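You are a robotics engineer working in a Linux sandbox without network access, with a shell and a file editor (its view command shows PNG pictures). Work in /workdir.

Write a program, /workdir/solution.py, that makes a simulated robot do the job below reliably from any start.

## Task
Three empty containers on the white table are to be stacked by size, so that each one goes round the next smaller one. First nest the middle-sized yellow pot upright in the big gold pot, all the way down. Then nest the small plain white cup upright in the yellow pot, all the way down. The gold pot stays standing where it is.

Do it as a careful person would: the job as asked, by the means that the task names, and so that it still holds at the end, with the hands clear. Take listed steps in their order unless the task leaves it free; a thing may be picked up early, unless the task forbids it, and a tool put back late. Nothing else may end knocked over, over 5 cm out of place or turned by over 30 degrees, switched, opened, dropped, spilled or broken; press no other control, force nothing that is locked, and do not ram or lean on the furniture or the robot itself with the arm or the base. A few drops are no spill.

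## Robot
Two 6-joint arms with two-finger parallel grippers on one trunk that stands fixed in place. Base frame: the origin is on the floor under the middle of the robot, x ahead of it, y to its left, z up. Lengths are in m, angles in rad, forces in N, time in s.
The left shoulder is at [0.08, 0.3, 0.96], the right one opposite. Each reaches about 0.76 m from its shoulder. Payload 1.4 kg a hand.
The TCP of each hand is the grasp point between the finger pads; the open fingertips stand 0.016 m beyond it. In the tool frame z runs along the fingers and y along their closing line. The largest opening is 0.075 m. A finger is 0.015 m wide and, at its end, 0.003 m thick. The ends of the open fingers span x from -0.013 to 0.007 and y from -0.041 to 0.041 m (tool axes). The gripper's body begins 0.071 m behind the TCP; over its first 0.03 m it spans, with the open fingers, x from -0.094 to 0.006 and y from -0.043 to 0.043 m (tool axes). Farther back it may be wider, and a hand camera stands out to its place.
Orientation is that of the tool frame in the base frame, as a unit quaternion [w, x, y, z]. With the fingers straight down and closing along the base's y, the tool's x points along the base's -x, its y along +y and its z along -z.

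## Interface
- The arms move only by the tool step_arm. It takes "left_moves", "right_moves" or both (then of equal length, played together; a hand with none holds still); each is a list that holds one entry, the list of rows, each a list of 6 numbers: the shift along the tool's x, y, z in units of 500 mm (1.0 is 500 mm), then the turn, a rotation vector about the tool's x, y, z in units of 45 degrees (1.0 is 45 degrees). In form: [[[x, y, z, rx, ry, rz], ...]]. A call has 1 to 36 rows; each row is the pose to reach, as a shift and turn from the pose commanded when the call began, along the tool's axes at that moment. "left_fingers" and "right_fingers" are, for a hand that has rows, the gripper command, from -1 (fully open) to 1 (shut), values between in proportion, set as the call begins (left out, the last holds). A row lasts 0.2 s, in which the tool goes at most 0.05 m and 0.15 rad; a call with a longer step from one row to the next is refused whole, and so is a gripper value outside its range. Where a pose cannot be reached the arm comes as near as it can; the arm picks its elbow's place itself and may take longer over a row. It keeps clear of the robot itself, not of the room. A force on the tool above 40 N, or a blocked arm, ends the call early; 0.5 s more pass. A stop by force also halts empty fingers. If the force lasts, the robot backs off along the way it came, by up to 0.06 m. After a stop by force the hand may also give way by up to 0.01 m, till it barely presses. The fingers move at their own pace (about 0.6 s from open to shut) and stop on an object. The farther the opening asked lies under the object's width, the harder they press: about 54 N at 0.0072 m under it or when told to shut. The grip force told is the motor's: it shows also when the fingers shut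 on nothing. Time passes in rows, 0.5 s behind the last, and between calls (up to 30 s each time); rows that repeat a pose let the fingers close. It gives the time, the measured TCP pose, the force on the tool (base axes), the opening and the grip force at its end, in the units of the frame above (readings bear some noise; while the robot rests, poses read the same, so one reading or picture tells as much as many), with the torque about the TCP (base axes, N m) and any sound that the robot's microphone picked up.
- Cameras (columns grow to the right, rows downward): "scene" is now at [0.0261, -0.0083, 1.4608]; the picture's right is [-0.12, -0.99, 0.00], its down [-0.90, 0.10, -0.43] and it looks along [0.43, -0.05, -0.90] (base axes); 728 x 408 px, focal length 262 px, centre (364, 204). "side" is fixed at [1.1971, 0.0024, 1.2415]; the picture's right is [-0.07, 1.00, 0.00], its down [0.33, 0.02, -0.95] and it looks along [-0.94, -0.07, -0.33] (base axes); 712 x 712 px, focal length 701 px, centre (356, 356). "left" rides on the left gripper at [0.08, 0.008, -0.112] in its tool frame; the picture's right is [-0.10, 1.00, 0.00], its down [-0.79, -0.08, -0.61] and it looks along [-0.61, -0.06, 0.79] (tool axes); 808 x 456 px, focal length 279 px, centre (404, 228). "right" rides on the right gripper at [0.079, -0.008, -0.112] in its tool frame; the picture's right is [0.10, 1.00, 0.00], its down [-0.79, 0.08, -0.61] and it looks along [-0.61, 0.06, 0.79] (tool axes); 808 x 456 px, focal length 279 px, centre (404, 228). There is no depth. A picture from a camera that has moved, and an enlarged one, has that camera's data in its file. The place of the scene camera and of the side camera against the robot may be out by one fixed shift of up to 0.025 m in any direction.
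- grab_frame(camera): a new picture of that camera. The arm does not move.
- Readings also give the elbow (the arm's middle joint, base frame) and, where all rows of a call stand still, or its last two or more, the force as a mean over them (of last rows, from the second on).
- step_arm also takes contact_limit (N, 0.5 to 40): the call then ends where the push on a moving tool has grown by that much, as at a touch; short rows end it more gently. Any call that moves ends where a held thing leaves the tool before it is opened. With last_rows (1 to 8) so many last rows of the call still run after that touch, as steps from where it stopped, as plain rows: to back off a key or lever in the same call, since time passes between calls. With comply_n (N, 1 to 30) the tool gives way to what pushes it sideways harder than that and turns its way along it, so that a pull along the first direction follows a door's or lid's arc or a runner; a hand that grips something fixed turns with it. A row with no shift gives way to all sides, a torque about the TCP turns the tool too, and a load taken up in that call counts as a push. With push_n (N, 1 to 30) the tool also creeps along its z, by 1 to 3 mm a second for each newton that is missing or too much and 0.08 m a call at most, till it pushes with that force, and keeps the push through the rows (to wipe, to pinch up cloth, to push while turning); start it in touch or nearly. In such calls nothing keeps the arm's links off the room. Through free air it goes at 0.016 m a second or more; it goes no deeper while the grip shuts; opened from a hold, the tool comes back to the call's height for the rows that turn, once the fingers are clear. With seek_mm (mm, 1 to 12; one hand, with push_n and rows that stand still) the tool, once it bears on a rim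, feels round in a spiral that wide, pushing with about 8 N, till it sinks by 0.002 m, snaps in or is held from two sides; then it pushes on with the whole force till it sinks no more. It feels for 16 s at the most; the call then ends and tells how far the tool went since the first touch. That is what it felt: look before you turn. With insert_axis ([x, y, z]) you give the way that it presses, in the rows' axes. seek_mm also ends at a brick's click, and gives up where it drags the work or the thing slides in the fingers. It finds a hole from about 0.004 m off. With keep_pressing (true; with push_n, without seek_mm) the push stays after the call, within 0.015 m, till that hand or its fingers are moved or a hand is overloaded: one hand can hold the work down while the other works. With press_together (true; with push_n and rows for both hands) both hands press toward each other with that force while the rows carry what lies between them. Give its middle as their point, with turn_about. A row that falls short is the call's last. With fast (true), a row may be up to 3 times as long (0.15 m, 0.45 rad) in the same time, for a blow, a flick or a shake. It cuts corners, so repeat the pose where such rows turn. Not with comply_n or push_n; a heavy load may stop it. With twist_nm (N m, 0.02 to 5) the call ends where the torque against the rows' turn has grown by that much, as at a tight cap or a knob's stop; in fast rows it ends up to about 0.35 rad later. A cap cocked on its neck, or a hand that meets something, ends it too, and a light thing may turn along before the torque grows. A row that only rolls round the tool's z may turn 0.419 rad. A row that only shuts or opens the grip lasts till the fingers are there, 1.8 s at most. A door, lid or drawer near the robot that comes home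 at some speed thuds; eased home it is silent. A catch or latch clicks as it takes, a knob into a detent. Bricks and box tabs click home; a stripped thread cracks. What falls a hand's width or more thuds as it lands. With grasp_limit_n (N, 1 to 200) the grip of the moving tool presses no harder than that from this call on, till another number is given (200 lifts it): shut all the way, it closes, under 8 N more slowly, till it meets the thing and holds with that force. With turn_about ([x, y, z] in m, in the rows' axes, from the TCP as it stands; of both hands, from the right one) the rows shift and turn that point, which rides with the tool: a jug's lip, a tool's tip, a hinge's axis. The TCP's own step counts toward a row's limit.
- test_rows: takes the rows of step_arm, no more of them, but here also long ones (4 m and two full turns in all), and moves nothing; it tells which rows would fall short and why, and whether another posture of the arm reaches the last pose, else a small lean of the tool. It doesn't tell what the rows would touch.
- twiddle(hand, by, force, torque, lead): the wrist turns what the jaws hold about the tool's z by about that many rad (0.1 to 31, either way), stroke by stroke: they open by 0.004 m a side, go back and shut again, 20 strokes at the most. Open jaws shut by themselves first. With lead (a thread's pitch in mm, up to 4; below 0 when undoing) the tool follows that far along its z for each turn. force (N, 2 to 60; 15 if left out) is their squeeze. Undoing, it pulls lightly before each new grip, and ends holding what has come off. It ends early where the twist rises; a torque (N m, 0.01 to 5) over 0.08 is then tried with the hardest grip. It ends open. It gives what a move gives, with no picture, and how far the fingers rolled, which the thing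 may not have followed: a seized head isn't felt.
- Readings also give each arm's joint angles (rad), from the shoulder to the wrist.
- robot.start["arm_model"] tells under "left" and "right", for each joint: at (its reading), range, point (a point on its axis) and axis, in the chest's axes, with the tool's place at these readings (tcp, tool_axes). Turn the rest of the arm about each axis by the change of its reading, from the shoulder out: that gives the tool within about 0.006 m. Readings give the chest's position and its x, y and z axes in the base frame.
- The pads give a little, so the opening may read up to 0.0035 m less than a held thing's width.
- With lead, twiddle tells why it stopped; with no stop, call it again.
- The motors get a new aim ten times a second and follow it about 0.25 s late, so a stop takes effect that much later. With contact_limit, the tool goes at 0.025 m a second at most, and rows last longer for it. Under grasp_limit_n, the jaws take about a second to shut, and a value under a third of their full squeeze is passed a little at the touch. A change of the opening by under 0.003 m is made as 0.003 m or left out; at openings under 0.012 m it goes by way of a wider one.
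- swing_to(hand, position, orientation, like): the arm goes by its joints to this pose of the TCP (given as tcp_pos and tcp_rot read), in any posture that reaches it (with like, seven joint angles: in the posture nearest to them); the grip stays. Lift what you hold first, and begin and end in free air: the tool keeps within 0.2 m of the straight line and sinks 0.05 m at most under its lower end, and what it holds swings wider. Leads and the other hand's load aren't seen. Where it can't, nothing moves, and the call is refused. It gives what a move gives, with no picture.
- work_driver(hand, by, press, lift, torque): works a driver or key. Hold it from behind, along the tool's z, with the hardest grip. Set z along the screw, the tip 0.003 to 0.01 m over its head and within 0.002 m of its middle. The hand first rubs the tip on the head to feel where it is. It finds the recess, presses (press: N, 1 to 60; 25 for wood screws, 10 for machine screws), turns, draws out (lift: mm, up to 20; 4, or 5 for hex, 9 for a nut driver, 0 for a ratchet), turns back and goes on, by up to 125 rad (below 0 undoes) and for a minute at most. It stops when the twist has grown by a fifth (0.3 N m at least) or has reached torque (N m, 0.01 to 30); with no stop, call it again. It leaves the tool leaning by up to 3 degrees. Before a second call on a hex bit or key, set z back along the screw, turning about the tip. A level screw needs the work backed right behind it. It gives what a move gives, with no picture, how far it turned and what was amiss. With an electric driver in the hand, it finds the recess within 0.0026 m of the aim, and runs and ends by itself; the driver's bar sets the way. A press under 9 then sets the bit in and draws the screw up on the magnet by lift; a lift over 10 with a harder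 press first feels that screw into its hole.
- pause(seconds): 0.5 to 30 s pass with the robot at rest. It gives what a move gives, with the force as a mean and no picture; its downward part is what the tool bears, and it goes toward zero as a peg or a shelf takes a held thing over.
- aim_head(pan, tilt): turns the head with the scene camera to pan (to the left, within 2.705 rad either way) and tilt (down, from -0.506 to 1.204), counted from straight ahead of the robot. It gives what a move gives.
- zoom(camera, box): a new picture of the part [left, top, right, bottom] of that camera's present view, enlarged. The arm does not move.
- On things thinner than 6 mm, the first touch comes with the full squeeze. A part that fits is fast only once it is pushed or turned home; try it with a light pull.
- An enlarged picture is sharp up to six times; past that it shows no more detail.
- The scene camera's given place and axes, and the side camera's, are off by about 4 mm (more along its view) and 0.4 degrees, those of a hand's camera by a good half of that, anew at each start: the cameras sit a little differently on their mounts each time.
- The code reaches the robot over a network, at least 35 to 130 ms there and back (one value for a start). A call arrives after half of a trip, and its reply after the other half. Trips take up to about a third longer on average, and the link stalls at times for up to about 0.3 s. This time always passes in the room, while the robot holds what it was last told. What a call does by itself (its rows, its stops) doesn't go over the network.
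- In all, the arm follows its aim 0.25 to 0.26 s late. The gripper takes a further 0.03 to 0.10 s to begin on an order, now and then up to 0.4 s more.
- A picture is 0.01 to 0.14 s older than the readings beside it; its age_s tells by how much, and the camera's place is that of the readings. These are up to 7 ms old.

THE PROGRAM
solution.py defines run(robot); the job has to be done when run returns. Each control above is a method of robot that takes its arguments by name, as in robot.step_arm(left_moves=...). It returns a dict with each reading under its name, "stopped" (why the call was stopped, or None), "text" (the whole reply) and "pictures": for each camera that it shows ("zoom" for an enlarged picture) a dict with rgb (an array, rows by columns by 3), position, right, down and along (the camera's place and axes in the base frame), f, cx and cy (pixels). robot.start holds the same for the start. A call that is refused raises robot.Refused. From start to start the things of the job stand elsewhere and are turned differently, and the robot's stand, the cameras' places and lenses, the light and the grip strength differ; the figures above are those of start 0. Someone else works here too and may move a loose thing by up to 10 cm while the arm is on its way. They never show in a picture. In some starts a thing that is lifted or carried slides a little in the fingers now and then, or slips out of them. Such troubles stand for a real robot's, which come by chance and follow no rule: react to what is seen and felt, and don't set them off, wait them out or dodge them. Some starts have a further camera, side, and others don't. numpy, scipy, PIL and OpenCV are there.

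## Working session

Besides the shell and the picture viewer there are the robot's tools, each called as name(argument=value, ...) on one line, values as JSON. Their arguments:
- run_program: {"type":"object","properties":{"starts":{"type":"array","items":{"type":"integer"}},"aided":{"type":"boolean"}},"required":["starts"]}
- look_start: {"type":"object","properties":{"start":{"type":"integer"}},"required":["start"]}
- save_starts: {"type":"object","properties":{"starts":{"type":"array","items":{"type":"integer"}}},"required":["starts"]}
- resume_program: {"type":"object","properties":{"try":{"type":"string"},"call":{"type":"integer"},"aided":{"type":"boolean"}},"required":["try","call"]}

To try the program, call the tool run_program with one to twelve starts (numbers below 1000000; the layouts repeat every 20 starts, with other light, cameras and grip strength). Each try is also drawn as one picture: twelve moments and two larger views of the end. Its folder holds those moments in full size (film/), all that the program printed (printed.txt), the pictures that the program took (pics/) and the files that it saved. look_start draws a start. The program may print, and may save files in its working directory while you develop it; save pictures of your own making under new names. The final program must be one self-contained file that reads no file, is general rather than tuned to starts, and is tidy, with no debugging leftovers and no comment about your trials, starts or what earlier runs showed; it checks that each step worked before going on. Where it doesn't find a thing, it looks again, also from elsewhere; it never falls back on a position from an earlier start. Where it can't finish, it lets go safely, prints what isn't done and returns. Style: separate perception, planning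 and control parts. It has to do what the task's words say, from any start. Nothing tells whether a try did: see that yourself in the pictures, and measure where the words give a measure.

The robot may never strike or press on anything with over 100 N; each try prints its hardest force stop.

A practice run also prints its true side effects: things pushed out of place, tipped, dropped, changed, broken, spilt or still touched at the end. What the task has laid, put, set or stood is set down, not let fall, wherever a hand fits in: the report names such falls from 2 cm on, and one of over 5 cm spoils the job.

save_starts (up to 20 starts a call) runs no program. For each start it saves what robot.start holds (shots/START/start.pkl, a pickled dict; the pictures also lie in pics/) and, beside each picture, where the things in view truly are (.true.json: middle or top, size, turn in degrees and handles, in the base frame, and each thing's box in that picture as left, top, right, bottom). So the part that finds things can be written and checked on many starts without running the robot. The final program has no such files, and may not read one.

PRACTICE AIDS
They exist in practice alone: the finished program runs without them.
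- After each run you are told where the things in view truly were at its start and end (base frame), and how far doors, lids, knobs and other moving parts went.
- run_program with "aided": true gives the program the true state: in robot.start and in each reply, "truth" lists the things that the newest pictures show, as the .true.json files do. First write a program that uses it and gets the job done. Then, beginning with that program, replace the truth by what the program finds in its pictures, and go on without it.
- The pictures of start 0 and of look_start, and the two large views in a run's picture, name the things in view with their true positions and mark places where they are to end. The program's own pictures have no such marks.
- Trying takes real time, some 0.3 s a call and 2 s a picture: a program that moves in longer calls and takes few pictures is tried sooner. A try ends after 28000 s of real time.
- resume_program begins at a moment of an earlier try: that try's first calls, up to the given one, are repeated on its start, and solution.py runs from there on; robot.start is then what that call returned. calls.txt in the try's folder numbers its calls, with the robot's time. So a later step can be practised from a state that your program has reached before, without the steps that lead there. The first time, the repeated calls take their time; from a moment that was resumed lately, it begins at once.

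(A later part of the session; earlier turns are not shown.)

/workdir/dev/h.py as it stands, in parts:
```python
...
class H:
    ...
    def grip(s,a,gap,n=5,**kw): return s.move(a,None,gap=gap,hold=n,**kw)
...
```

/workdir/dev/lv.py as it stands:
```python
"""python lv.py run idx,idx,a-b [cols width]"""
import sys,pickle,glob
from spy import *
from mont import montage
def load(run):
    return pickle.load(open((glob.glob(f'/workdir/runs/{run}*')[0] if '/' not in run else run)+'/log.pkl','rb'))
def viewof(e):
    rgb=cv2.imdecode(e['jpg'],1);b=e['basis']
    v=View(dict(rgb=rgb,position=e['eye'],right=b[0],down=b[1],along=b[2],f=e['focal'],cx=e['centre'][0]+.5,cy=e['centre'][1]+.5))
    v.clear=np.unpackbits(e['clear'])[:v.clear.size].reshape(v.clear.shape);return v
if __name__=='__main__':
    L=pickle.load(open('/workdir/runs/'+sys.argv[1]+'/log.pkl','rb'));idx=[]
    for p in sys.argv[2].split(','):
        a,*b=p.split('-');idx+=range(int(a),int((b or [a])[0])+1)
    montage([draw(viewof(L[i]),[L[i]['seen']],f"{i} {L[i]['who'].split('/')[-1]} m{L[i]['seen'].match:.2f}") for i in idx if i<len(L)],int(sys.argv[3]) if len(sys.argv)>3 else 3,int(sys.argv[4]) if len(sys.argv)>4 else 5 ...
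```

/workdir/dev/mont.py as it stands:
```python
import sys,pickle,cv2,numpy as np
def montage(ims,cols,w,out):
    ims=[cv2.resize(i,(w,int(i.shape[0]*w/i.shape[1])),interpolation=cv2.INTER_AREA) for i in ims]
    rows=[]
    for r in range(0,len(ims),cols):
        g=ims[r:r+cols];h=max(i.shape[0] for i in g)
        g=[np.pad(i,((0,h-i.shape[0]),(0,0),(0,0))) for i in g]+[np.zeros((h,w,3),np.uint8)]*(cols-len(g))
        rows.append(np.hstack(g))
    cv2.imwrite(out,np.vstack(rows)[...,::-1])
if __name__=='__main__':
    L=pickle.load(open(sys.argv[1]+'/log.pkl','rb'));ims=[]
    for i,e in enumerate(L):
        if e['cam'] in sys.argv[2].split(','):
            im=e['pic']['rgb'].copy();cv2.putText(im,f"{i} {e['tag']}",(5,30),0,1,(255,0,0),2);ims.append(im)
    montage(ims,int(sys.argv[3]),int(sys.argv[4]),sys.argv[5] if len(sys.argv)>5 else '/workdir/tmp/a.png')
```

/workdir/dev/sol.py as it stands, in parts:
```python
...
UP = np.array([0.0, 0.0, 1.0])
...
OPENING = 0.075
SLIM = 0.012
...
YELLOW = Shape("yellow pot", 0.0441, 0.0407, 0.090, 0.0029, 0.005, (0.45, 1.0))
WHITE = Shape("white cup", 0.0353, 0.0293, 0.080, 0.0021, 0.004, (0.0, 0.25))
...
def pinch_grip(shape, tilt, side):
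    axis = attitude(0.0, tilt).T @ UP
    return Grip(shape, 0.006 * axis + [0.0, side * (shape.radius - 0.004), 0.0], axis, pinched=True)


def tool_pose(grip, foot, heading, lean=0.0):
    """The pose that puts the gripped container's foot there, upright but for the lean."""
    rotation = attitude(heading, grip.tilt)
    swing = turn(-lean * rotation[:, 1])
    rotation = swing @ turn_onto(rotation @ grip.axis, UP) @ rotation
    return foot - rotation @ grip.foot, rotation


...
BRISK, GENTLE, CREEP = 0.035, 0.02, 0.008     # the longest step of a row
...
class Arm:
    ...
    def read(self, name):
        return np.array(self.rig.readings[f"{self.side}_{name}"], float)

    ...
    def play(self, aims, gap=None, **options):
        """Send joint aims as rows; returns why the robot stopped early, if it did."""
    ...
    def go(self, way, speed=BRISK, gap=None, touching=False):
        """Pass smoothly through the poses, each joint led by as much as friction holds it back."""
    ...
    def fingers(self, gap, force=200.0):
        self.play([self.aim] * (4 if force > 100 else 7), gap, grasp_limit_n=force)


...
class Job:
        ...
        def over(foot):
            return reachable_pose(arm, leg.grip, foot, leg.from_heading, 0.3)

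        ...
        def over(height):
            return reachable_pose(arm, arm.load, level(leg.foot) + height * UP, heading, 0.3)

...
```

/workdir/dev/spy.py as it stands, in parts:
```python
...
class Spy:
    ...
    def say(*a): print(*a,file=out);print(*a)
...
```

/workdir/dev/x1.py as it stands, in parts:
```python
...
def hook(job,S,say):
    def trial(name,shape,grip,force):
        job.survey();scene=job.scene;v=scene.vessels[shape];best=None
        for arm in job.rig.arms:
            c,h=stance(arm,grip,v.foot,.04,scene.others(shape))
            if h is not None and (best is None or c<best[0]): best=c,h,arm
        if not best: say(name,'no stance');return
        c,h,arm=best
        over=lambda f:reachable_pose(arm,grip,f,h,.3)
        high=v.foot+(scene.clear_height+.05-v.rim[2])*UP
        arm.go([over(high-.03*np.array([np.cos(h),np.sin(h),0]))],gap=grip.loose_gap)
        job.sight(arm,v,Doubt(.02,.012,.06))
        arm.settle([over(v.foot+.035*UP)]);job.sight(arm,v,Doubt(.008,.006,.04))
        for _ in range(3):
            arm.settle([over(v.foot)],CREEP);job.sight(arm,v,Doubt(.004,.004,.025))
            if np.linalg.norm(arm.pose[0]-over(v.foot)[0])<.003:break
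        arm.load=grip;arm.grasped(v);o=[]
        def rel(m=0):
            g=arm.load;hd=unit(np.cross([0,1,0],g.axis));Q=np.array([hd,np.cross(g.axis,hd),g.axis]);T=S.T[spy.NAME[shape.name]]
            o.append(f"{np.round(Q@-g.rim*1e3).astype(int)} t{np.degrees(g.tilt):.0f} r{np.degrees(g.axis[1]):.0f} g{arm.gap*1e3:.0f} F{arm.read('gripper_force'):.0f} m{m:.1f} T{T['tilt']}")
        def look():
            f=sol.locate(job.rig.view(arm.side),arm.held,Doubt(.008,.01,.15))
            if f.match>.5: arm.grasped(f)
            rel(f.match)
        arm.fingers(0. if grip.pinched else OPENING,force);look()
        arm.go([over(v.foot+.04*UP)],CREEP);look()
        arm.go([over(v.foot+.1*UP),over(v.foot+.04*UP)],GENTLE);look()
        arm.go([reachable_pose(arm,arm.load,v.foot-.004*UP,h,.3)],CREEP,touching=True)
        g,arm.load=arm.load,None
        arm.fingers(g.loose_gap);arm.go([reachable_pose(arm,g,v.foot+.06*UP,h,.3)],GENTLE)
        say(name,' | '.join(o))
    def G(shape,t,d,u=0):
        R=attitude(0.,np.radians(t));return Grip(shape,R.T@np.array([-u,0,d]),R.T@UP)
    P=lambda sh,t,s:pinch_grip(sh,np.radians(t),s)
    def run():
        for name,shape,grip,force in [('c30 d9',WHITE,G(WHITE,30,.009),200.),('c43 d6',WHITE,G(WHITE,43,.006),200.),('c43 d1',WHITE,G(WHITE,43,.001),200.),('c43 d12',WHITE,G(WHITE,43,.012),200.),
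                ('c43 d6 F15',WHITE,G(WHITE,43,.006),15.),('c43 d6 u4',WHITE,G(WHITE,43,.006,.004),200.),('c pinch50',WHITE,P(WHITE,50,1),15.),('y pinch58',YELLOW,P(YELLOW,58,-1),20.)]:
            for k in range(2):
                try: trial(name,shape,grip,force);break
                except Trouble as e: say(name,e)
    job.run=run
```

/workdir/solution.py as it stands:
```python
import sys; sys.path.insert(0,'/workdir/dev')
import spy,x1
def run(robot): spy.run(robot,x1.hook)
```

```bash
cd /workdir/runs; ls 012_start15/film 012_start16/film; python - <<'E'
import sys;sys.path.insert(0,'/workdir/dev')
from lv import *
ims=[]
for r,i in(('012_start10',45),('012_start6',44),('012_start15',75),('012_start16',44),('012_start7',None)):
    L=pickle.load(open(f'/workdir/runs/{r}/log.pkl','rb'))
    if i is None: i=[k for k,e in enumerate(L) if e['who'].endswith('look')][8]
    im=viewof(L[i]).rgb;ims.append(cv2.resize(im[60:330,250:560],None,fx=2,fy=2,interpolation=cv2.INTER_CUBIC))
for r in('012_start15','012_start16'):
    im=cv2.imread(f'/workdir/runs/{r}/film.png')[...,::-1];ims.append(cv2.resize(im[620:1000,740:1176],(620,540)))
montage(ims,4,400,'/workdir/tmp/a.png')
E
```

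```text
012_start15/film:
00_0s.png
01_21s.png
02_44s.png
03_64s.png
04_90s.png
05_117s.png
06_147s.png
07_183s.png
08_223s.png
09_273s.png
10_310s.png
11_340s.png

012_start16/film:
00_0s.png
01_8s.png
02_24s.png
03_29s.png
04_42s.png
05_55s.png
06_68s.png
07_86s.png
08_99s.png
09_105s.png
10_124s.png
11_136s.png
```

View /workdir/tmp/a.png

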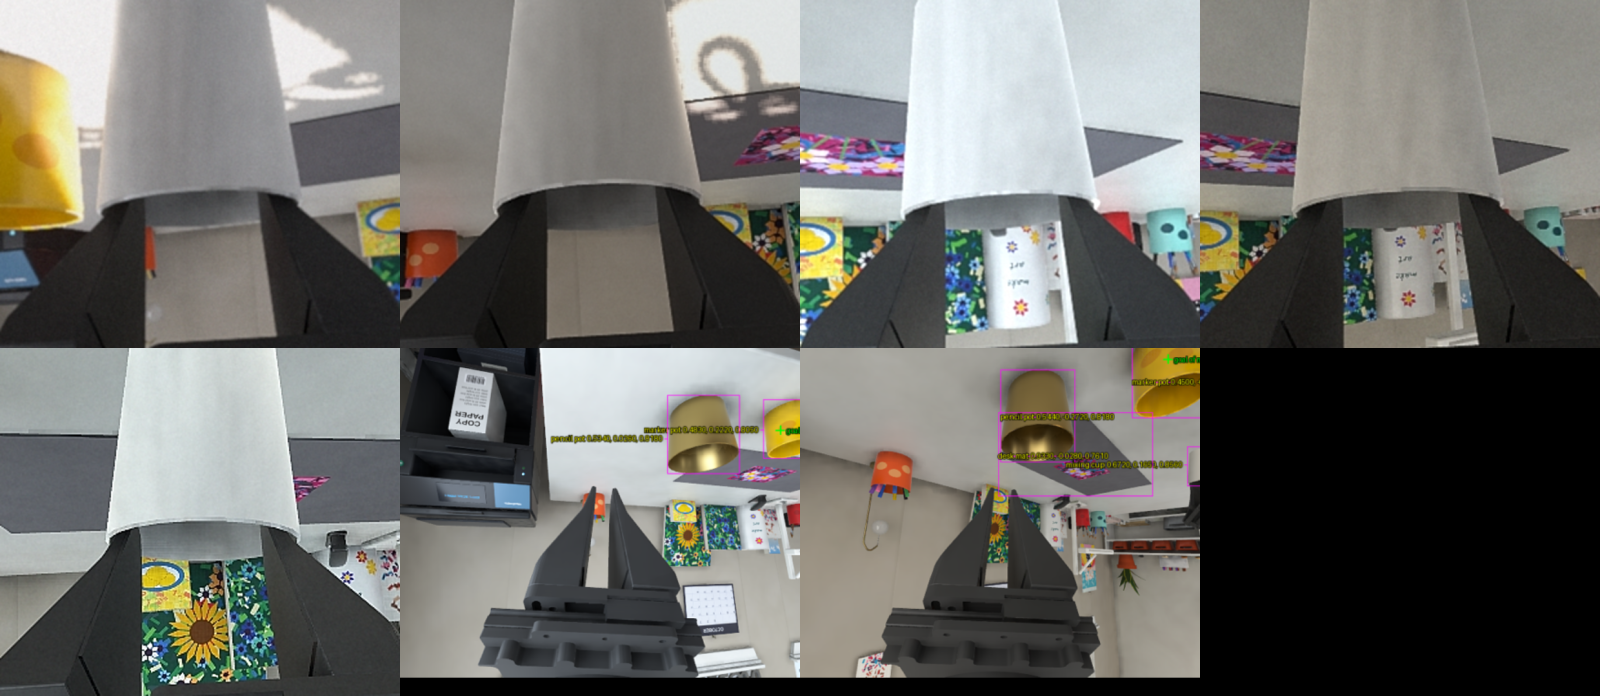

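```bash
cd /workdir/runs; ls 012_start15/pics | sed -n 150,175p | tr '\n' ' '; grep -n "" 012_start15/calls.txt | sed -n 140,150p | cut -c1-200; python - <<'E'
import sys;sys.path.insert(0,'/workdir/dev')
from lv import *
ims=[]
for f in ('012_start15/film/09_273s.png','012_start15/film/10_310s.png','012_start16/film/11_136s.png'):
    im=cv2.imread('/workdir/runs/'+f)[...,::-1];print(im.shape);ims.append(im)
montage(ims,2,760,'/workdir/tmp/a.png')
st,M=pickle.load(open('/workdir/runs/012_start15/moves.pkl','rb'))
for k,r in M:
    if 224<r['time']<240: print(r['time'],{a:b for a,b in k.items() if 'moves' not in a},r['left_finger_gap'],r['left_gripper_force'],r['stopped'])
st,M=pickle.load(open('/workdir/runs/012_start10/moves.pkl','rb'))
for k,r in M:
    if 138<r['time']<230: print(r['time'],{a:b for a,b in k.items() if 'moves' not in a},[a for a in k if 'moves' in a],r['left_finger_gap'],r['left_gripper_force'],r['stopped'])
E
```

```text
174_zoom.png 175_zoom.json 175_zoom.png 176_zoom.json 176_zoom.png 177_zoom.json 177_zoom.png 178_zoom.json 178_zoom.png 179_zoom.json 179_zoom.png 183_scene.json 183_scene.png 184_zoom.json 184_zoom.png 185_zoom.json 185_zoom.png 186_zoom.json 186_zoom.png 187_zoom.json 187_zoom.png 191_scene.json 191_scene.png 192_zoom.json 192_zoom.png 193_zoom.json 140:140 223.2 s step_arm
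141:141 223.3 s grab_frame
142:142 226.3 s step_arm
143:143 227.8 s step_arm
144:144 229.8 s step_arm
145:145 233.2 s step_arm
146:146 234.3 s aim_head
147:147 234.3 s grab_frame
148:148 234.8 s zoom
149:149 236.4 s zoom
150:150 237.3 s zoom
(400, 640, 3)
(400, 640, 3)
(400, 640, 3)
226.3 {} 0.0489 0.0 None
227.8 {'left_fingers': 0.6799999999999999, 'grasp_limit_n': 200.0} 0.0453 51.1 None
229.8 {} 0.045 50.0 None
233.2 {'left_fingers': 0.6799999999999999} 0.045 48.2 None
140.0 {} ['left_moves'] 0.0468 0.1 None
141.6 {'left_fingers': 0.6799999999999999, 'grasp_limit_n': 200.0} ['left_moves'] 0.0378 43.2 None
143.3 {} ['left_moves'] 0.0375 42.3 None
147.1 {'left_fingers': 0.6799999999999999} ['left_moves'] 0.0364 47.1 None
153.7 {'left_fingers': 0.6799999999999999} ['left_moves'] 0.0364 48.0 None
155.7 {'right_fingers': 0.6799999999999999} ['right_moves'] 0.0364 47.8 None
162.4 {'left_fingers': 0.6799999999999999} ['left_moves'] 0.0364 47.2 None
165.2 {'right_fingers': 0.6799999999999999} ['right_moves'] 0.0364 47.6 None
170.6 {'left_fingers': 0.6799999999999999} ['left_moves'] 0.0364 47.6 None
172.4 {'right_fingers': 0.6799999999999999} ['right_moves'] 0.0364 48.1 None
180.3 {'left_fingers': 0.6799999999999999} ['left_moves'] 0.0367 47.9 None
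182.2 {'right_fingers': 0.6799999999999999} ['right_moves'] 0.0367 47.8 None
189.2 {'left_fingers': 0.6799999999999999} ['left_moves'] 0.0358 43.7 None
191.9 {'right_fingers': 0.6799999999999999} ['right_moves'] 0.0358 43.3 None
197.9 {'left_fingers': 0.6799999999999999} ['left_moves'] 0.0123 0.0 stopped in row 8 (left hand): the held thing left the tool; the commanded pose is now the measured one
199.7 {'right_fingers': 0.6799999999999999} ['right_moves'] 0.0123 0.2 None
207.1 {'left_fingers': 0.6799999999999999} ['left_moves'] 0.0123 0.0 None
209.1 {'right_fingers': 0.6799999999999999} ['right_moves'] 0.0123 0.1 None
215.8 {'left_fingers': 0.6799999999999999} ['left_moves'] 0.0123 0.1 None
218.5 {'right_fingers': 0.6799999999999999} ['right_moves'] 0.0123 0.2 None
224.1 {'left_fingers': 0.6799999999999999} ['left_moves'] 0.0123 0.1 None
225.8 {'right_fingers': 0.6799999999999999} ['right_moves'] 0.0123 0.0 None
```

View /workdir/tmp/a.png

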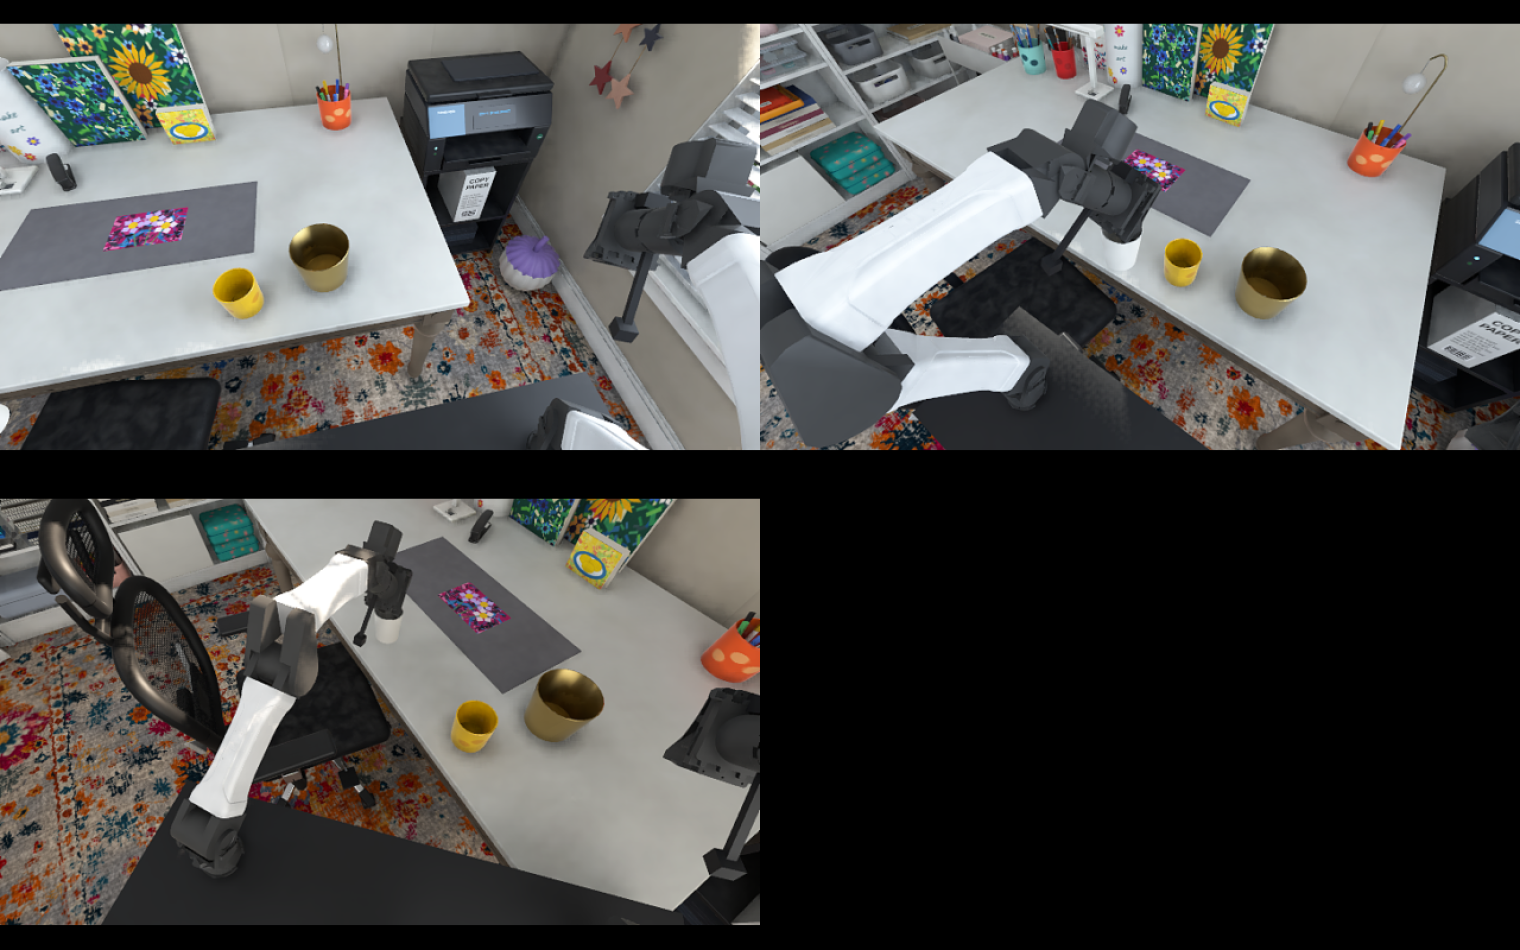

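```bash
cd /workdir/dev; python - <<'E'
s=open('x1.py').read()
s=s.replace("""        arm.fingers(0. if grip.pinched else OPENING,force);look()
        arm.go([over(v.foot+.04*UP)],CREEP);look()
""","""        def spread(gap):
            while True:
                arm.play([arm.aim]*2,min(gap,OPENING));o.append(f'{gap*1e3:.0f}>{arm.gap*1e3:.1f}')
                if gap-arm.gap>.002 or gap>OPENING: return gap
                gap+=.0032
        if force>100: arm.fingers(OPENING)
        else: cmd=spread(2*shape.radius-.029)
        arm.go([over(v.foot+.04*UP)],CREEP);look()
        if force<100 and cmd-arm.gap<.002: spread(cmd+.0032)
""")
s=s.replace("""        arm.fingers(g.loose_gap);arm.go(""","""        arm.fingers(g.loose_gap)
        stuck=lambda n:(arm.gap>SLIM+.005) and (o.append(f'STUCK{arm.gap*1e3:.0f} {n}') or True)
        P=lambda dz,lean,back=0:tool_pose(g,v.foot+dz*UP-back*np.array([np.cos(h),np.sin(h),0]),h,lean)
        def mv(*w):
            try: arm.go(list(w),CREEP,touching=True)
            except Trouble as e: o.append(str(e)[:50])
        if stuck('reopen'): arm.fingers(arm.gap+.004);arm.fingers(0.);arm.fingers(SLIM)
        if stuck('press'): mv(P(-.018,0),P(-.002,0))
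        if stuck('more tilt'): mv(P(-.008,.2),P(-.002,0))
        if stuck('less tilt'): mv(P(-.008,-.15),P(-.002,0))
        if stuck('still'): say(name,' | '.join(o));raise SystemExit
        arm.go(""")
i=s.index("        for name,shape,grip,force in");j=s.index("            for k in range(2)")
s=s[:i]+"""        for name,shape,grip,force in [('c43 d3 soft',WHITE,G(WHITE,43,.003),20.),('c45 d6 soft',WHITE,G(WHITE,45,.006),20.),('c38 d5 soft',WHITE,G(WHITE,38,.005),20.),('c45 d-1 soft',WHITE,G(WHITE,45,-.001),20.),('y51 d2 soft',YELLOW,G(YELLOW,51,.002),20.),('y42 d6 soft',YELLOW,G(YELLOW,42,.006),20.),
                ('c43 d12 soft',WHITE,G(WHITE,43,.012),20.),('c43 d12 full',WHITE,G(WHITE,43,.012,.002),200.),('c45 d13 full',WHITE,G(WHITE,45,.013,.002),200.)]:
"""+s[j:]
s=s.replace("except Trouble as e: say(name,e)","except Trouble as e:\n                    say(name,e)\n                    for a in job.rig.arms:\n                        if a.gap<.02 or a.gap>.072: a.load=None\n                except SystemExit: return")
s=s.replace("    P=lambda sh,t,s:pinch_grip(sh,np.radians(t),s)\n","")
open('x2.py','w').write(s)
E
sed -i 's/x1/x2/g' ../solution.py; python -c "import x2"
```

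```text
(no output)
```

run_program(starts=[7,17,10,1,11,16,6,15,12,19], aided=true)

```text
start 7: the program ran to its end; ended at 332 s after 215 calls; force stops 0; side effects: mix cup is still touched; picture: runs/013_start7/film.png
truly, at the start (base frame, m): marker pot middle [0.633, 0.183, 0.805], turned -91.0 degrees; pencil pot middle [0.557, -0.018, 0.818], turned 100.0 degrees; mixing cup middle [0.544, 0.473, 0.8], turned 46.0 degrees
truly, at the end (base frame, m): marker pot middle [0.638, 0.184, 0.805], turned -91.0 degrees; pencil pot middle [0.557, -0.018, 0.818], turned 100.0 degrees; mixing cup middle [0.561, 0.453, 0.801], turned 83.0 degrees; desk mat middle [0.88, 0.54, 0.761], turned -90.0 degrees
c43 d3 soft 42>41.8 | 45>42.9 | 48>43.9 | [ 3 -1 -2] t43 r-0 g44 F0 m0.9 T1 | [ 2 -1 -2] t44 r-0 g44 F0 m0.9 T1
c45 d6 soft 42>41.8 | 45>44.9 | 48>47.1 | 51>47.9 | [ 6 -1  0] t43 r0 g49 F0 m0.9 T2 | [ 6 -1 -1] t43 r0 g49 F0 m0.9 T2
c38 d5 soft 42>41.3 | 45>44.1 | 48>44.7 | [ 2 -1 -3] t39 r-0 g45 F0 m0.9 T1 | [ 2 -2 -3] t39 r-1 g45 F0 m0.9 T1
c45 d-1 soft 42>41.5 | 45>44.5 | 48>45.4 | [-1  4  9] t58 r-5 g48 F0 m0.7 T0 | 51>51.4 | 54>54.4 | 58>57.4 | 61>60.4 | 64>63.4 | 67>67.5 | 70>70.5 | 74>73.5 | 77>73.5 | [-2  5  9] t58 r-5 g74 F0 m0.8 T0
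y51 d2 soft 59>59.2 | 62>60.4 | [-1 -2 -2] t53 r0 g60 F0 m0.9 T2 | [-1 -2 -2] t53 r0 g60 F0 m0.9 T0
y42 d6 soft 59>59.2 | 62>61.9 | 66>62.7 | [ 5 -1 -2] t43 r0 g63 F0 m1.0 T3 | [ 6 -1 -2] t43 r-0 g63 F0 m0.9 T1
c43 d12 soft 42>40.9 | 45>42.1 | [10 -1 -5] t39 r0 g44 F0 m0.9 T4 | 48>47.5 | 51>49.3 | 54>50.3 | [ 6 -1 -2] t31 r-0 g50 F0 m0.9 T12
c43 d12 full [10 -1 -6] t40 r-1 g45 F0 m0.9 T3 | [10 -2 -6] t40 r-1 g45 F0 m0.8 T4
c45 d13 full [12 -1 -8] t44 r-0 g41 F0 m0.9 T1 | [12 -1 -9] t43 r-0 g41 F0 m0.8 T2 | STUCK37 reopen | STUCK37 press | STUCK37 more tilt | STUCK37 less tilt | STUCK37 still
real 768s | gold pot true [557. -18.] z760 tilt0 | yellow pot true [638. 184.] z760 tilt0 | white cup true [561. 453.] z760 tilt1

start 17: the program ran to its end; ended at 95 s after 65 calls; force stops 0; side effects: mix cup is still touched; picture: runs/013_start17/film.png
truly, at the start (base frame, m): marker pot middle [0.61, -0.034, 0.805], turned -32.0 degrees; pencil pot middle [0.408, -0.199, 0.818], turned 151.0 degrees; mixing cup middle [0.501, 0.277, 0.8], turned 21.0 degrees; desk mat middle [0.73, 0.39, 0.761], turned -90.0 degrees
truly, at the end (base frame, m): marker pot middle [0.61, -0.034, 0.805], turned -32.0 degrees; pencil pot middle [0.408, -0.199, 0.818], turned 151.0 degrees; mixing cup middle [0.505, 0.273, 0.802], turned 22.0 degrees; desk mat middle [0.73, 0.39, 0.761], turned -90.0 degrees
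c43 d3 soft 42>41.7 | 45>44.8 | 48>46.2 | 51>47.0 | [0 2 0] t35 r0 g50 F0 m0.9 T7 | 54>53.5 | 58>53.8 | [-3  1  5] t27 r0 g54 F0 m0.9 T16
c45 d6 soft 42>42.0 | 45>44.8 | 48>45.9 | [-3  1 15] t61 r1 g48 F0 m0.7 T0 | 51>51.8 | 54>54.6 | 58>57.7 | 61>60.8 | 64>63.8 | 67>67.8 | 70>70.6 | 74>73.6 | 77>73.6 | [-8 -1 14] t60 r1 g74 F0 m0.8 T0 | STUCK69 reopen | STUCK69 press | STUCK69 more tilt | STUCK69 less tilt | STUCK69 still
real 215s | gold pot true [ 408. -199.] z760 tilt0 | yellow pot true [610. -34.] z760 tilt0 | white cup true [505. 273.] z761 tilt1

start 10: the program ran to its end; ended at 283 s after 192 calls; force stops 0; side effects: mix cup is still touched; picture: runs/013_start10/film.png
truly, at the start (base frame, m): marker pot middle [0.53, 0.074, 0.805], turned -155.0 degrees; pencil pot middle [0.516, -0.115, 0.818], turned -47.0 degrees; mixing cup middle [0.484, 0.211, 0.8], turned 40.0 degrees
truly, at the end (base frame, m): marker pot middle [0.535, 0.07, 0.805], turned -156.0 degrees; pencil pot middle [0.516, -0.115, 0.818], turned -47.0 degrees; mixing cup middle [0.588, 0.289, 0.801], turned 48.0 degrees; desk mat middle [0.83, 0.54, 0.761], turned -90.0 degrees
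c43 d3 soft 42>42.0 | 45>44.8 | 48>45.1 | [ 1 -2 -2] t44 r-0 g45 F0 m0.9 T1 | [ 1 -2 -2] t44 r-0 g45 F0 m0.9 T1
c45 d6 soft the white cup is not where it was
c45 d6 soft 42>41.7 | 45>44.5 | 48>47.3 | 51>48.2 | [ 5 -1 -1] t43 r0 g50 F0 m0.8 T2 | 54>54.6 | 58>57.7 | 61>60.5 | 64>63.6 | 67>67.5 | 70>70.6 | 74>73.6 | 77>73.6 | [ 5 -1 -1] t43 r0 g74 F0 m0.5 T0
c38 d5 soft 42>40.9 | 45>45.1 | 48>45.6 | [ 4 -1 -5] t38 r-0 g46 F0 m0.8 T1 | [ 4 -1 -5] t38 r-0 g46 F0 m0.8 T1
c45 d-1 soft 42>41.7 | 45>44.5 | 48>46.2 | 51>47.3 | [2 0 1] t44 r2 g49 F0 m0.8 T2 | 54>49.8 | [1 0 2] t45 r2 g50 F0 m0.8 T2
y51 d2 soft 59>58.8 | 62>59.6 | [-1  0 -2] t52 r-1 g60 F0 m0.8 T3 | [ 0 -1 -2] t53 r-0 g60 F0 m0.9 T1
y42 d6 soft 59>59.1 | 62>59.9 | [ 0 -1 -3] t42 r-0 g60 F0 m0.8 T2 | [ 0  0 -3] t42 r-1 g60 F0 m0.8 T0
c43 d12 soft 42>41.4 | 45>42.3 | [-1 -5 -8] t51 r0 g44 F0 m0.6 T0 | 48>48.4 | 51>51.5 | 54>54.3 | 58>57.4 | 61>60.5 | 64>64.4 | 67>67.5 | 70>70.3 | 74>73.4 | 77>73.4 | [ 2 -3 -5] t53 r1 g73 F0 m0.5 T0 | STUCK69 reopen | STUCK69 press | STUCK69 more tilt | STUCK69 less tilt | STUCK68 still
real 911s | gold pot true [ 516. -115.] z760 tilt0 | yellow pot true [535.  70.] z760 tilt0 | white cup true [588. 289.] z760 tilt1

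start 1: the program ran to its end; ended at 310 s after 197 calls; force stops 0; side effects: mix cup is still touched; picture: runs/013_start1/film.png
truly, at the start (base frame, m): marker pot middle [0.577, 0.032, 0.805], turned 89.0 degrees; pencil pot middle [0.669, -0.169, 0.818], turned -37.0 degrees; mixing cup middle [0.644, 0.164, 0.8], turned 76.0 degrees
truly, at the end (base frame, m): marker pot middle [0.574, 0.033, 0.805], turned 89.0 degrees; pencil pot middle [0.669, -0.169, 0.818], turned -37.0 degrees; mixing cup middle [0.639, 0.158, 0.8], turned 76.0 degrees
c43 d3 soft 42>41.4 | 45>44.5 | 48>46.0 | [ 2  1 -1] t42 r-0 g47 F0 m0.9 T1 | 51>47.1 | [ 4  1 -2] t42 r-0 g48 F0 m0.9 T0
c45 d6 soft the white cup is not where it was
c45 d6 soft 42>41.4 | 45>44.5 | 48>46.0 | [ 4  1 -3] t46 r-1 g46 F0 m0.9 T1 | [ 5  1 -2] t45 r-1 g46 F0 m0.9 T1
c38 d5 soft 42>41.4 | 45>43.7 | 48>44.8 | [ 2  1 -4] t39 r-1 g45 F0 m0.9 T2 | [ 2  1 -4] t39 r-1 g45 F0 m0.9 T1
c45 d-1 soft the white cup is not where it was
c45 d-1 soft the white cup is not where it was
y51 d2 soft 59>59.3 | 62>60.8 | 66>61.2 | [ 7 -1 34] t51 r-0 g66 F0 m1.0 T0 | 69>68.8 | 72>71.8 | 75>74.9 | [ 7 -2 40] t51 r-0 g75 F0 m1.0 T0
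y42 d6 soft 59>58.5 | 62>60.4 | [ 2  1 -4] t42 r-0 g61 F0 m1.0 T2 | 66>61.2 | [ 3  1 -4] t43 r-1 g61 F0 m1.0 T1
c43 d12 soft 42>41.4 | 45>42.6 | [ 6  2 -7] t51 r-2 g45 F0 m0.5 T0 | 48>48.3 | 51>51.3 | 54>54.3 | 58>57.4 | 61>61.2 | 64>64.2 | 67>67.3 | 70>70.3 | 74>73.3 | 77>73.3 | [ 6  3 -3] t53 r-4 g73 F0 m0.6 T0 | STUCK68 reopen | STUCK68 press | STUCK68 more tilt | STUCK68 less tilt | STUCK68 still
real 698s | gold pot true [ 669. -169.] z760 tilt0 | yellow pot true [574.  33.] z760 tilt0 | white cup true [639. 158.] z760 tilt1

start 11: the program ran to its end; ended at 343 s after 225 calls; force stops 0; side effects: none; picture: runs/013_start11/film.png
truly, at the start (base frame, m): marker pot middle [0.503, 0.096, 0.805], turned 124.0 degrees; pencil pot middle [0.526, -0.167, 0.818], turned -11.0 degrees; mixing cup middle [0.581, 0.32, 0.8], turned 21.0 degrees
truly, at the end (base frame, m): marker pot middle [0.487, 0.068, 0.805], turned 118.0 degrees; pencil pot middle [0.526, -0.167, 0.818], turned -11.0 degrees; mixing cup middle [0.596, 0.322, 0.8], turned -10.0 degrees; desk mat middle [0.83, 0.59, 0.761], turned -90.0 degrees
c43 d3 soft 42>41.9 | 45>44.9 | 48>46.9 | 51>47.5 | [ 1 -2 -2] t39 r0 g49 F0 m0.8 T3 | [ 0 -2 -1] t40 r0 g49 F0 m0.8 T4
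c45 d6 soft 42>41.9 | 45>44.2 | 48>45.2 | [ 0 -2 -3] t44 r-0 g48 F0 m0.9 T0 | 51>49.8 | 54>52.8 | 58>53.8 | [-2 -2  5] t28 r2 g54 F0 m0.9 T17
c38 d5 soft 42>41.9 | 45>44.9 | 48>47.2 | 51>47.5 | [ 1 -2 -3] t37 r1 g48 F0 m0.9 T1 | [ 0 -2 -3] t37 r0 g48 F0 m0.9 T2
c45 d-1 soft 42>41.3 | 45>44.2 | 48>48.2 | 51>49.5 | 54>50.2 | [-2 -2  3] t38 r1 g52 F0 m0.9 T7 | 58>54.5 | [-3 -2  6] t32 r1 g54 F0 m0.8 T13
y51 d2 soft 59>59.1 | 62>62.0 | 66>65.0 | 69>65.3 | [ 0 -3 -3] t53 r0 g65 F0 m0.9 T2 | [ 1 -3 -3] t53 r0 g65 F0 m0.9 T1
y42 d6 soft 59>59.4 | 62>62.4 | 66>62.4 | [ 0  0 -6] t42 r0 g65 F0 m0.5 T0 | 69>69.3 | 72>72.3 | 75>74.9 | [ 0  0 -6] t42 r0 g75 F0 m0.5 T0
c43 d12 soft 42>40.3 | 45>41.3 | [ 7 -1 -3] t42 r-0 g44 F0 m0.6 T0 | 48>48.2 | 51>51.2 | 54>54.5 | 58>57.4 | 61>61.4 | 64>64.4 | 67>67.3 | 70>70.3 | 74>73.3 | 77>73.3 | [ 1 -1 29] t43 r-0 g73 F0 m0.8 T0
c43 d12 full [-1 -2  0] t29 r-0 g52 F0 m0.8 T14 | [-1 -2  0] t28 r-0 g52 F0 m0.8 T15
c45 d13 full [ 1 -2 -3] t41 r0 g49 F0 m0.8 T4 | [ 1 -2 -3] t41 r0 g49 F0 m0.8 T5
real 919s | gold pot true [ 526. -167.] z760 tilt0 | yellow pot true [487.  68.] z760 tilt0 | white cup true [596. 322.] z760 tilt0

start 16: the program ran to its end; ended at 150 s after 95 calls; force stops 0; side effects: mix cup is still touched; picture: runs/013_start16/film.png
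truly, at the start (base frame, m): marker pot middle [0.45, -0.088, 0.805], turned -72.0 degrees; pencil pot middle [0.544, -0.272, 0.818], turned -129.0 degrees; mixing cup middle [0.598, 0.147, 0.8], turned -160.0 degrees; chair seat middle [0.563, 0.519, 0.552], turned to 0.0 degrees (shut 0.0, open 360.0)
truly, at the end (base frame, m): marker pot middle [0.45, -0.088, 0.805], turned -72.0 degrees; pencil pot middle [0.544, -0.272, 0.818], turned -129.0 degrees; mixing cup middle [0.601, 0.054, 0.801], turned -164.0 degrees; desk mat middle [0.933, -0.028, 0.761], turned -135.0 degrees
truly, parts that move: chair seat turns from 0 (shut) to 360 (open) degrees: 0 at the start, 0 to 0 on the way, 0 at the end
c43 d3 soft the white cup is not where it was
c43 d3 soft 42>41.6 | 45>43.2 | 48>44.6 | [ 4 -2 -3] t42 r-2 g47 F0 m0.9 T2 | 51>47.5 | [ 3 -2 -1] t43 r-2 g48 F0 m0.9 T2
c45 d6 soft 42>41.3 | 45>44.2 | 48>46.9 | 51>47.2 | [ 7 -1 -4] t46 r-0 g48 F0 m0.9 T1 | [ 7 -1 -3] t46 r-0 g48 F0 m0.9 T1
c38 d5 soft 42>39.9 | 45>41.6 | [ 10   0 -13] t42 r-2 g45 F0 m0.5 T0 | 48>47.9 | 51>51.2 | 54>54.1 | 58>58.1 | 61>61.1 | 64>64.0 | 67>67.0 | 70>70.0 | 74>73.9 | 77>73.9 | [ 4  4 -3] t53 r-5 g74 F0 m0.7 T0 | STUCK71 reopen | STUCK71 press | STUCK71 more tilt | STUCK71 less tilt | STUCK71 still
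real 487s | gold pot true [ 544. -272.] z760 tilt0 | yellow pot true [450. -88.] z760 tilt0 | white cup true [601.  54.] z760 tilt1

start 6: the program ran to its end; ended at 161 s after 107 calls; force stops 0; side effects: mix cup is still touched; picture: runs/013_start6/film.png
truly, at the start (base frame, m): marker pot middle [0.687, -0.059, 0.805], turned -166.0 degrees; pencil pot middle [0.518, -0.161, 0.818], turned -40.0 degrees; mixing cup middle [0.54, 0.271, 0.8], turned 3.0 degrees
truly, at the end (base frame, m): marker pot middle [0.687, -0.059, 0.805], turned -166.0 degrees; pencil pot middle [0.518, -0.161, 0.818], turned -40.0 degrees; mixing cup middle [0.543, 0.271, 0.8], turned 4.0 degrees; desk mat middle [0.83, 0.54, 0.761], turned -90.0 degrees
c43 d3 soft 42>41.3 | 45>44.7 | 48>45.5 | [ 4 -1 -1] t44 r-0 g46 F0 m0.9 T2 | 51>47.3 | [5 0 0] t44 r1 g48 F0 m0.9 T1
c45 d6 soft 42>41.5 | 45>44.2 | 48>47.3 | 51>47.8 | [ 8  0 -1] t45 r0 g48 F0 m0.9 T1 | [ 7  0 -1] t45 r0 g48 F0 m0.9 T0
c38 d5 soft 42>41.0 | 45>45.0 | 48>46.7 | 51>47.3 | [ 5  0 -2] t39 r-1 g48 F0 m0.9 T1 | [ 5  0 -2] t39 r-0 g48 F0 m0.9 T1
c45 d-1 soft 42>41.3 | 45>44.0 | 48>44.5 | [ 5  1 -2] t53 r1 g48 F0 m0.6 T0 | 51>51.0 | 54>54.0 | 58>58.0 | 61>61.0 | 64>64.0 | 67>67.0 | 70>70.0 | 74>74.0 | 77>74.0 | [ 6 -2 -3] t53 r0 g74 F0 m0.6 T0 | STUCK70 reopen | STUCK70 press | STUCK70 more tilt | STUCK70 less tilt | STUCK70 still
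real 384s | gold pot true [ 518. -161.] z760 tilt0 | yellow pot true [687. -59.] z760 tilt0 | white cup true [543. 271.] z760 tilt1

start 15: the program ran to its end; ended at 315 s after 206 calls; force stops 0; side effects: none; picture: runs/013_start15/film.png
truly, at the start (base frame, m): marker pot middle [0.483, 0.222, 0.805], turned 109.0 degrees; pencil pot middle [0.534, 0.026, 0.818], turned 61.0 degrees; mixing cup middle [0.524, 0.462, 0.8], turned 69.0 degrees
truly, at the end (base frame, m): marker pot middle [0.49, 0.216, 0.805], turned 110.0 degrees; pencil pot middle [0.534, 0.026, 0.818], turned 61.0 degrees; mixing cup middle [0.53, 0.467, 0.8], turned 80.0 degrees; desk mat middle [0.78, 0.54, 0.761], turned -90.0 degrees
c43 d3 soft 42>42.0 | 45>44.4 | 48>45.0 | [-1  0 -4] t43 r-1 g45 F0 m0.9 T1 | [-1  0 -4] t43 r-1 g45 F0 m0.9 T1
c45 d6 soft 42>41.4 | 45>44.4 | 48>45.6 | [ 0  0 -4] t46 r-0 g46 F0 m0.9 T1 | [ 1  0 -4] t46 r-0 g46 F0 m0.9 T1
c38 d5 soft 42>41.1 | 45>44.4 | 48>45.0 | [-2  0 -5] t38 r-0 g45 F0 m1.0 T0 | [ 0  0 -6] t38 r-0 g45 F0 m0.9 T0
c45 d-1 soft 42>41.7 | 45>44.7 | 48>47.7 | 51>50.7 | 54>52.5 | 58>53.1 | [-1  0  2] t45 r0 g53 F0 m1.0 T1 | [-1  0  2] t45 r0 g53 F0 m0.9 T1
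y51 d2 soft 59>59.1 | 62>62.1 | 66>63.9 | 69>64.2 | [ 0  0 -3] t53 r-1 g64 F0 m0.9 T2 | [ 0  0 -3] t53 r-0 g64 F0 m0.9 T2
y42 d6 soft 59>59.1 | 62>61.5 | 66>62.4 | [ 1  0 -6] t42 r-0 g62 F0 m0.9 T2 | [ 2  0 -6] t42 r-0 g63 F0 m1.0 T1
c43 d12 soft 42>41.7 | 45>44.1 | 48>45.0 | [ 6  0 -7] t43 r0 g46 F0 m0.9 T0 | [ 6  0 -7] t43 r-0 g46 F0 m0.9 T1
c43 d12 full [ 6  0 -7] t43 r0 g48 F0 m0.9 T0 | [ 5  0 -7] t43 r0 g48 F0 m0.9 T0
c45 d13 full [ 6  0 -5] t46 r0 g49 F0 m0.9 T1 | [ 7  0 -6] t45 r0 g49 F0 m0.8 T0
real 758s | gold pot true [534.  26.] z760 tilt0 | yellow pot true [490. 216.] z760 tilt0 | white cup true [530. 467.] z760 tilt0

start 12: the program ran to its end; ended at 55 s after 38 calls; force stops 0; side effects: mix cup is still touched; picture: runs/013_start12/film.png
truly, at the start (base frame, m): marker pot middle [0.615, 0.029, 0.805], turned -118.0 degrees; pencil pot middle [0.475, -0.211, 0.818], turned 79.0 degrees; mixing cup middle [0.5, 0.239, 0.8], turned 117.0 degrees
truly, at the end (base frame, m): marker pot middle [0.615, 0.029, 0.805], turned -118.0 degrees; pencil pot middle [0.475, -0.211, 0.818], turned 79.0 degrees; mixing cup middle [0.495, 0.241, 0.801], turned 114.0 degrees; desk mat middle [0.78, 0.54, 0.761], turned -90.0 degrees
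c43 d3 soft 42>41.1 | 45>42.2 | [-1 -1 -3] t43 r0 g45 F0 m0.4 T0 | 48>48.1 | 51>51.1 | 54>54.0 | 58>57.3 | 61>61.1 | 64>64.4 | 67>67.3 | 70>70.3 | 74>73.3 | 77>73.3 | [ 3 -3 -8] t51 r1 g73 F0 m0.7 T0 | STUCK69 reopen | STUCK69 press | STUCK69 more tilt | STUCK69 less tilt | STUCK69 still
real 137s | gold pot true [ 475. -211.] z760 tilt0 | yellow pot true [615.  29.] z760 tilt0 | white cup true [495. 241.] z760 tilt1

start 19: the program ran to its end; ended at 54 s after 37 calls; force stops 0; side effects: mix cup is still touched; picture: runs/013_start19/film.png
truly, at the start (base frame, m): marker pot middle [0.633, 0.171, 0.805], turned -37.0 degrees; pencil pot middle [0.57, -0.2, 0.818], turned 70.0 degrees; mixing cup middle [0.479, 0.207, 0.8], turned -100.0 degrees
truly, at the end (base frame, m): marker pot middle [0.633, 0.171, 0.805], turned -37.0 degrees; pencil pot middle [0.57, -0.2, 0.818], turned 70.0 degrees; mixing cup middle [0.5, 0.195, 0.801], turned -103.0 degrees
c43 d3 soft 42>42.0 | 45>44.6 | 48>46.0 | [ 0 -1 -3] t42 r0 g47 F0 m0.9 T1 | 51>51.3 | 54>54.3 | 58>57.4 | 61>61.4 | 64>64.2 | 67>67.3 | 70>70.3 | 74>73.3 | 77>73.3 | [ 4 -6 -6] t51 r-3 g73 F0 m0.6 T0 | STUCK67 reopen | STUCK66 press | STUCK66 more tilt | STUCK66 less tilt | STUCK66 still
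real 131s | gold pot true [ 570. -200.] z760 tilt0 | yellow pot true [633. 171.] z760 tilt0 | white cup true [500. 195.] z759 tilt2
```

```bash
cd /workdir/runs; for d in 012_start* 013_start*; do grep -B1 -H "is not where" $d/dbg.txt | grep "sight" | cut -c1-210; done; grep -B7 "is not where" 013_start1/dbg.txt | cut -c1-200
```

```text
012_start1/dbg.txt-  [11] #16 left trial/sight white cup m0.11 d[ -9.5 -11.2  -4.1] a1.1 mid[636.1 149.2] z752 lean1.1 | true [661. 113.] z760 tilt0
012_start15/dbg.txt-  [18] #34 left trial/sight white cup m0.15 d[ 7.  -1.6  6.9] a0.9 mid[510.1 458.2] z769 lean0.9 | true [474. 545.] z760 tilt0
012_start16/dbg.txt-  [6] #11 left trial/sight white cup m0.16 d[-0.5 11.4 -1.1] a0.1 mid[609.5 158.6] z759 lean0.1 | true [678. 165.] z760 tilt0
012_start17/dbg.txt-  [18] #35 left trial/sight white cup m0.21 d[-7.9 18.2 -2.1] a0.6 mid[506.4 290.9] z761 lean0.6 | true [494. 365.] z760 tilt0
012_start7/dbg.txt-  [6] #11 left trial/sight white cup m0.22 d[ 3.3 -0.7  0.3] a1.0 mid[532.4 471.6] z756 lean1.0 | true [592. 406.] z760 tilt0
013_start1/dbg.txt-  [17] #37 left trial/sight white cup m0.44 d[1.5 1.4 1.7] a0.3 mid[649.6 159. ] z758 lean0.3 | true [647. 160.] z760 tilt0
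013_start1/dbg.txt-  [46] #99 left trial/sight white cup m0.50 d[-1.4 -2.3  2.4] a0.1 mid[644.1 150.3] z761 lean0.1 | true [646. 156.] z760 tilt0
013_start1/dbg.txt-  [55] #114 left trial/sight white cup m0.53 d[-0.8  0.7  3.2] a0.2 mid[645.4 153.7] z761 lean0.2 | true [646. 156.] z760 tilt0
013_start10/dbg.txt-  [16] #33 left trial/sight white cup m0.12 d[  0.1 -10.2   5. ] a0.7 mid[479.8 211.4] z760 lean0.7 | true [536. 294.] z760 tilt0
013_start16/dbg.txt-  [6] #11 left trial/sight white cup m0.17 d[-7.  -6.3 -1.9] a0.5 mid[602.9 141.1] z758 lean0.5 | true [600.  48.] z760 tilt0
  #31 t55.3 left trial at[621.6 164.8 945.5] err[ 2.4  0.1 -1.4] [0.1 0.  0.1] gap0.0118 F[-0.1  0.5  1.3] off[  9.1   3.7 -12.4] tw[ 0.9  3.  -0.8]
  [15] #32 left trial/sight white cup m0.90 d[-1.6  2.1  1.2] a0.8 mid[646.2 159.8] z757 lean0.8 | true [647. 160.] z760 tilt0
  #33 t57.8 left settle at[645.4 158.9 863.7] err[-2.9  1.3 -1.4] [0.1 0.2 0. ] gap0.0118 F[-6.5  0.9  1. ] off[  9.3   1.9 -13.9] tw[ 0.9  2.2 -0.8]
  #34 t59.0 left settle at[647.3 156.1 864.1] err[-1.  -1.5 -1. ] [-0.  -0.  -0.4] gap0.0118 F[-5.7  2.2 -0.2] off[  9.3   1.9 -13.9] tw[ 0.9  2.2 -0.8]
  [16] #35 left trial/sight white cup m0.79 d[ 0.6 -0.8 -1.5] a0.3 mid[649.2 156.7] z755 lean0.3 | true [647. 160.] z760 tilt0
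  #36 t61.5 left settle at[650.3 157.9 831.3] err[2.  0.4 1.2] [0.2 0.1 0.1] gap0.0118 F[-0.1 -0.9  1.1] off[  8.9   2.6 -12.4] tw[ 0.9  2.6 -0.9]
  [17] #37 left trial/sight white cup m0.44 d[1.5 1.4 1.7] a0.3 mid[649.6 159. ] z758 lean0.3 | true [647. 160.] z760 tilt0
c45 d6 soft the white cup is not where it was
--
  [43] #93 scenez survey/find_standing white cup m0.87 d[21.4  4.7  0.2] a0.4 mid[645.2 152.5] z758 lean0.4 | true [646. 156.] z760 tilt0
  #94 t150.1 left trial at[616.  159.4 949.9] err[-0.3 -0.7 -4.4] [0.2 0.6 0.2] gap0.0125 F[-6.1  1.9 -0.6] off[  8.    1.9 -12.1] tw[ 1.   3.4 -0.8]
  [44] #95 left trial/sight white cup m0.81 d[-1.8  0.8 -1.3] a1.2 mid[642.8 153.7] z757 lean1.2 | true [646. 156.] z760 tilt0
  #96 t152.6 left settle at[646.  154.1 875.6] err[0.6 1.3 1.2] [-0.1 -0.5 -0.4] gap0.0125 F[-8.8  2.2 -0.2] off[  7.4   1.5 -11.5] tw[ 0.9  2.1 -0.8]
  [45] #97 left trial/sight white cup m0.88 d[ 1.2  1.6 -1.2] a0.4 mid[646.9 154.3] z757 lean0.4 | true [646. 156.] z760 tilt0
  #98 t155.4 left settle at[643.8 150.9 838.4] err[-1.6 -1.8 -1. ] [ 0.2  0.3 -0.4] gap0.0125 F[0.1 0.2 0.8] off[  6.4  -0.2 -10.3] tw[ 1.   2.6 -0.8]
  [46] #99 left trial/sight white cup m0.50 d[-1.4 -2.3  2.4] a0.1 mid[644.1 150.3] z761 lean0.1 | true [646. 156.] z760 tilt0
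c45 d-1 soft the white cup is not where it was
--
  #108 t171.9 left settle at[647.3 152.1 875.4] err[ 1.1 -0.8  1.8] [-0.1 -0.  -0. ] gap0.0125 F[-6.3  2.2 -1.1] off[  7.6   1.6 -11.6] tw[ 1.   2.2 -0.8]
  [53] #109 left trial/sight white cup m0.85 d[ 0.3 -1.6 -0.4] a0.5 mid[646.7 151.3] z757 lean0.5 | true [646. 156.] z760 tilt0
  #110 t174.5 left settle at[645.3 152.9 837.5] err[-0.8  0.  -1.2] [ 0.1 -0.1 -0.3] gap0.0125 F[0.7 0.4 1.7] off[  7.6   3.1 -11.2] tw[ 1.   2.7 -0.8]
  [54] #111 left trial/sight white cup m0.56 d[-0.4  0.2  3.9] a0.6 mid[645.6 152.7] z762 lean0.6 | true [646. 156.] z760 tilt0
  #112 t176.2 left settle at[644.3 154.3 835.3] err[-1.8  1.4 -3.3] [0.1 0.6 0.1] gap0.0125 F[ 0.  -0.8 -2.1] off[  8.    3.  -15.1] tw[ 0.6  2.6 -0.4]
  #113 t177.4 left settle at[648.4 151.4 841.6] err[ 2.3 -1.5  3. ] [-0.2 -0.4  0. ] gap0.0125 F[ 1.8 -0.3 -1.9] off[  8.    3.  -15.1] tw[ 0.6  2.6 -0.4]
  [55] #114 left trial/sight white cup m0.53 d[-0.8  0.7  3.2] a0.2 mid[645.4 153.7] z761 lean0.2 | true [646. 156.] z760 tilt0
c45 d-1 soft the white cup is not where it was
```

```bash
cd /workdir/dev; python lv.py 013_start1 16,17,46,55 2 800
```

```text
(no output)
```

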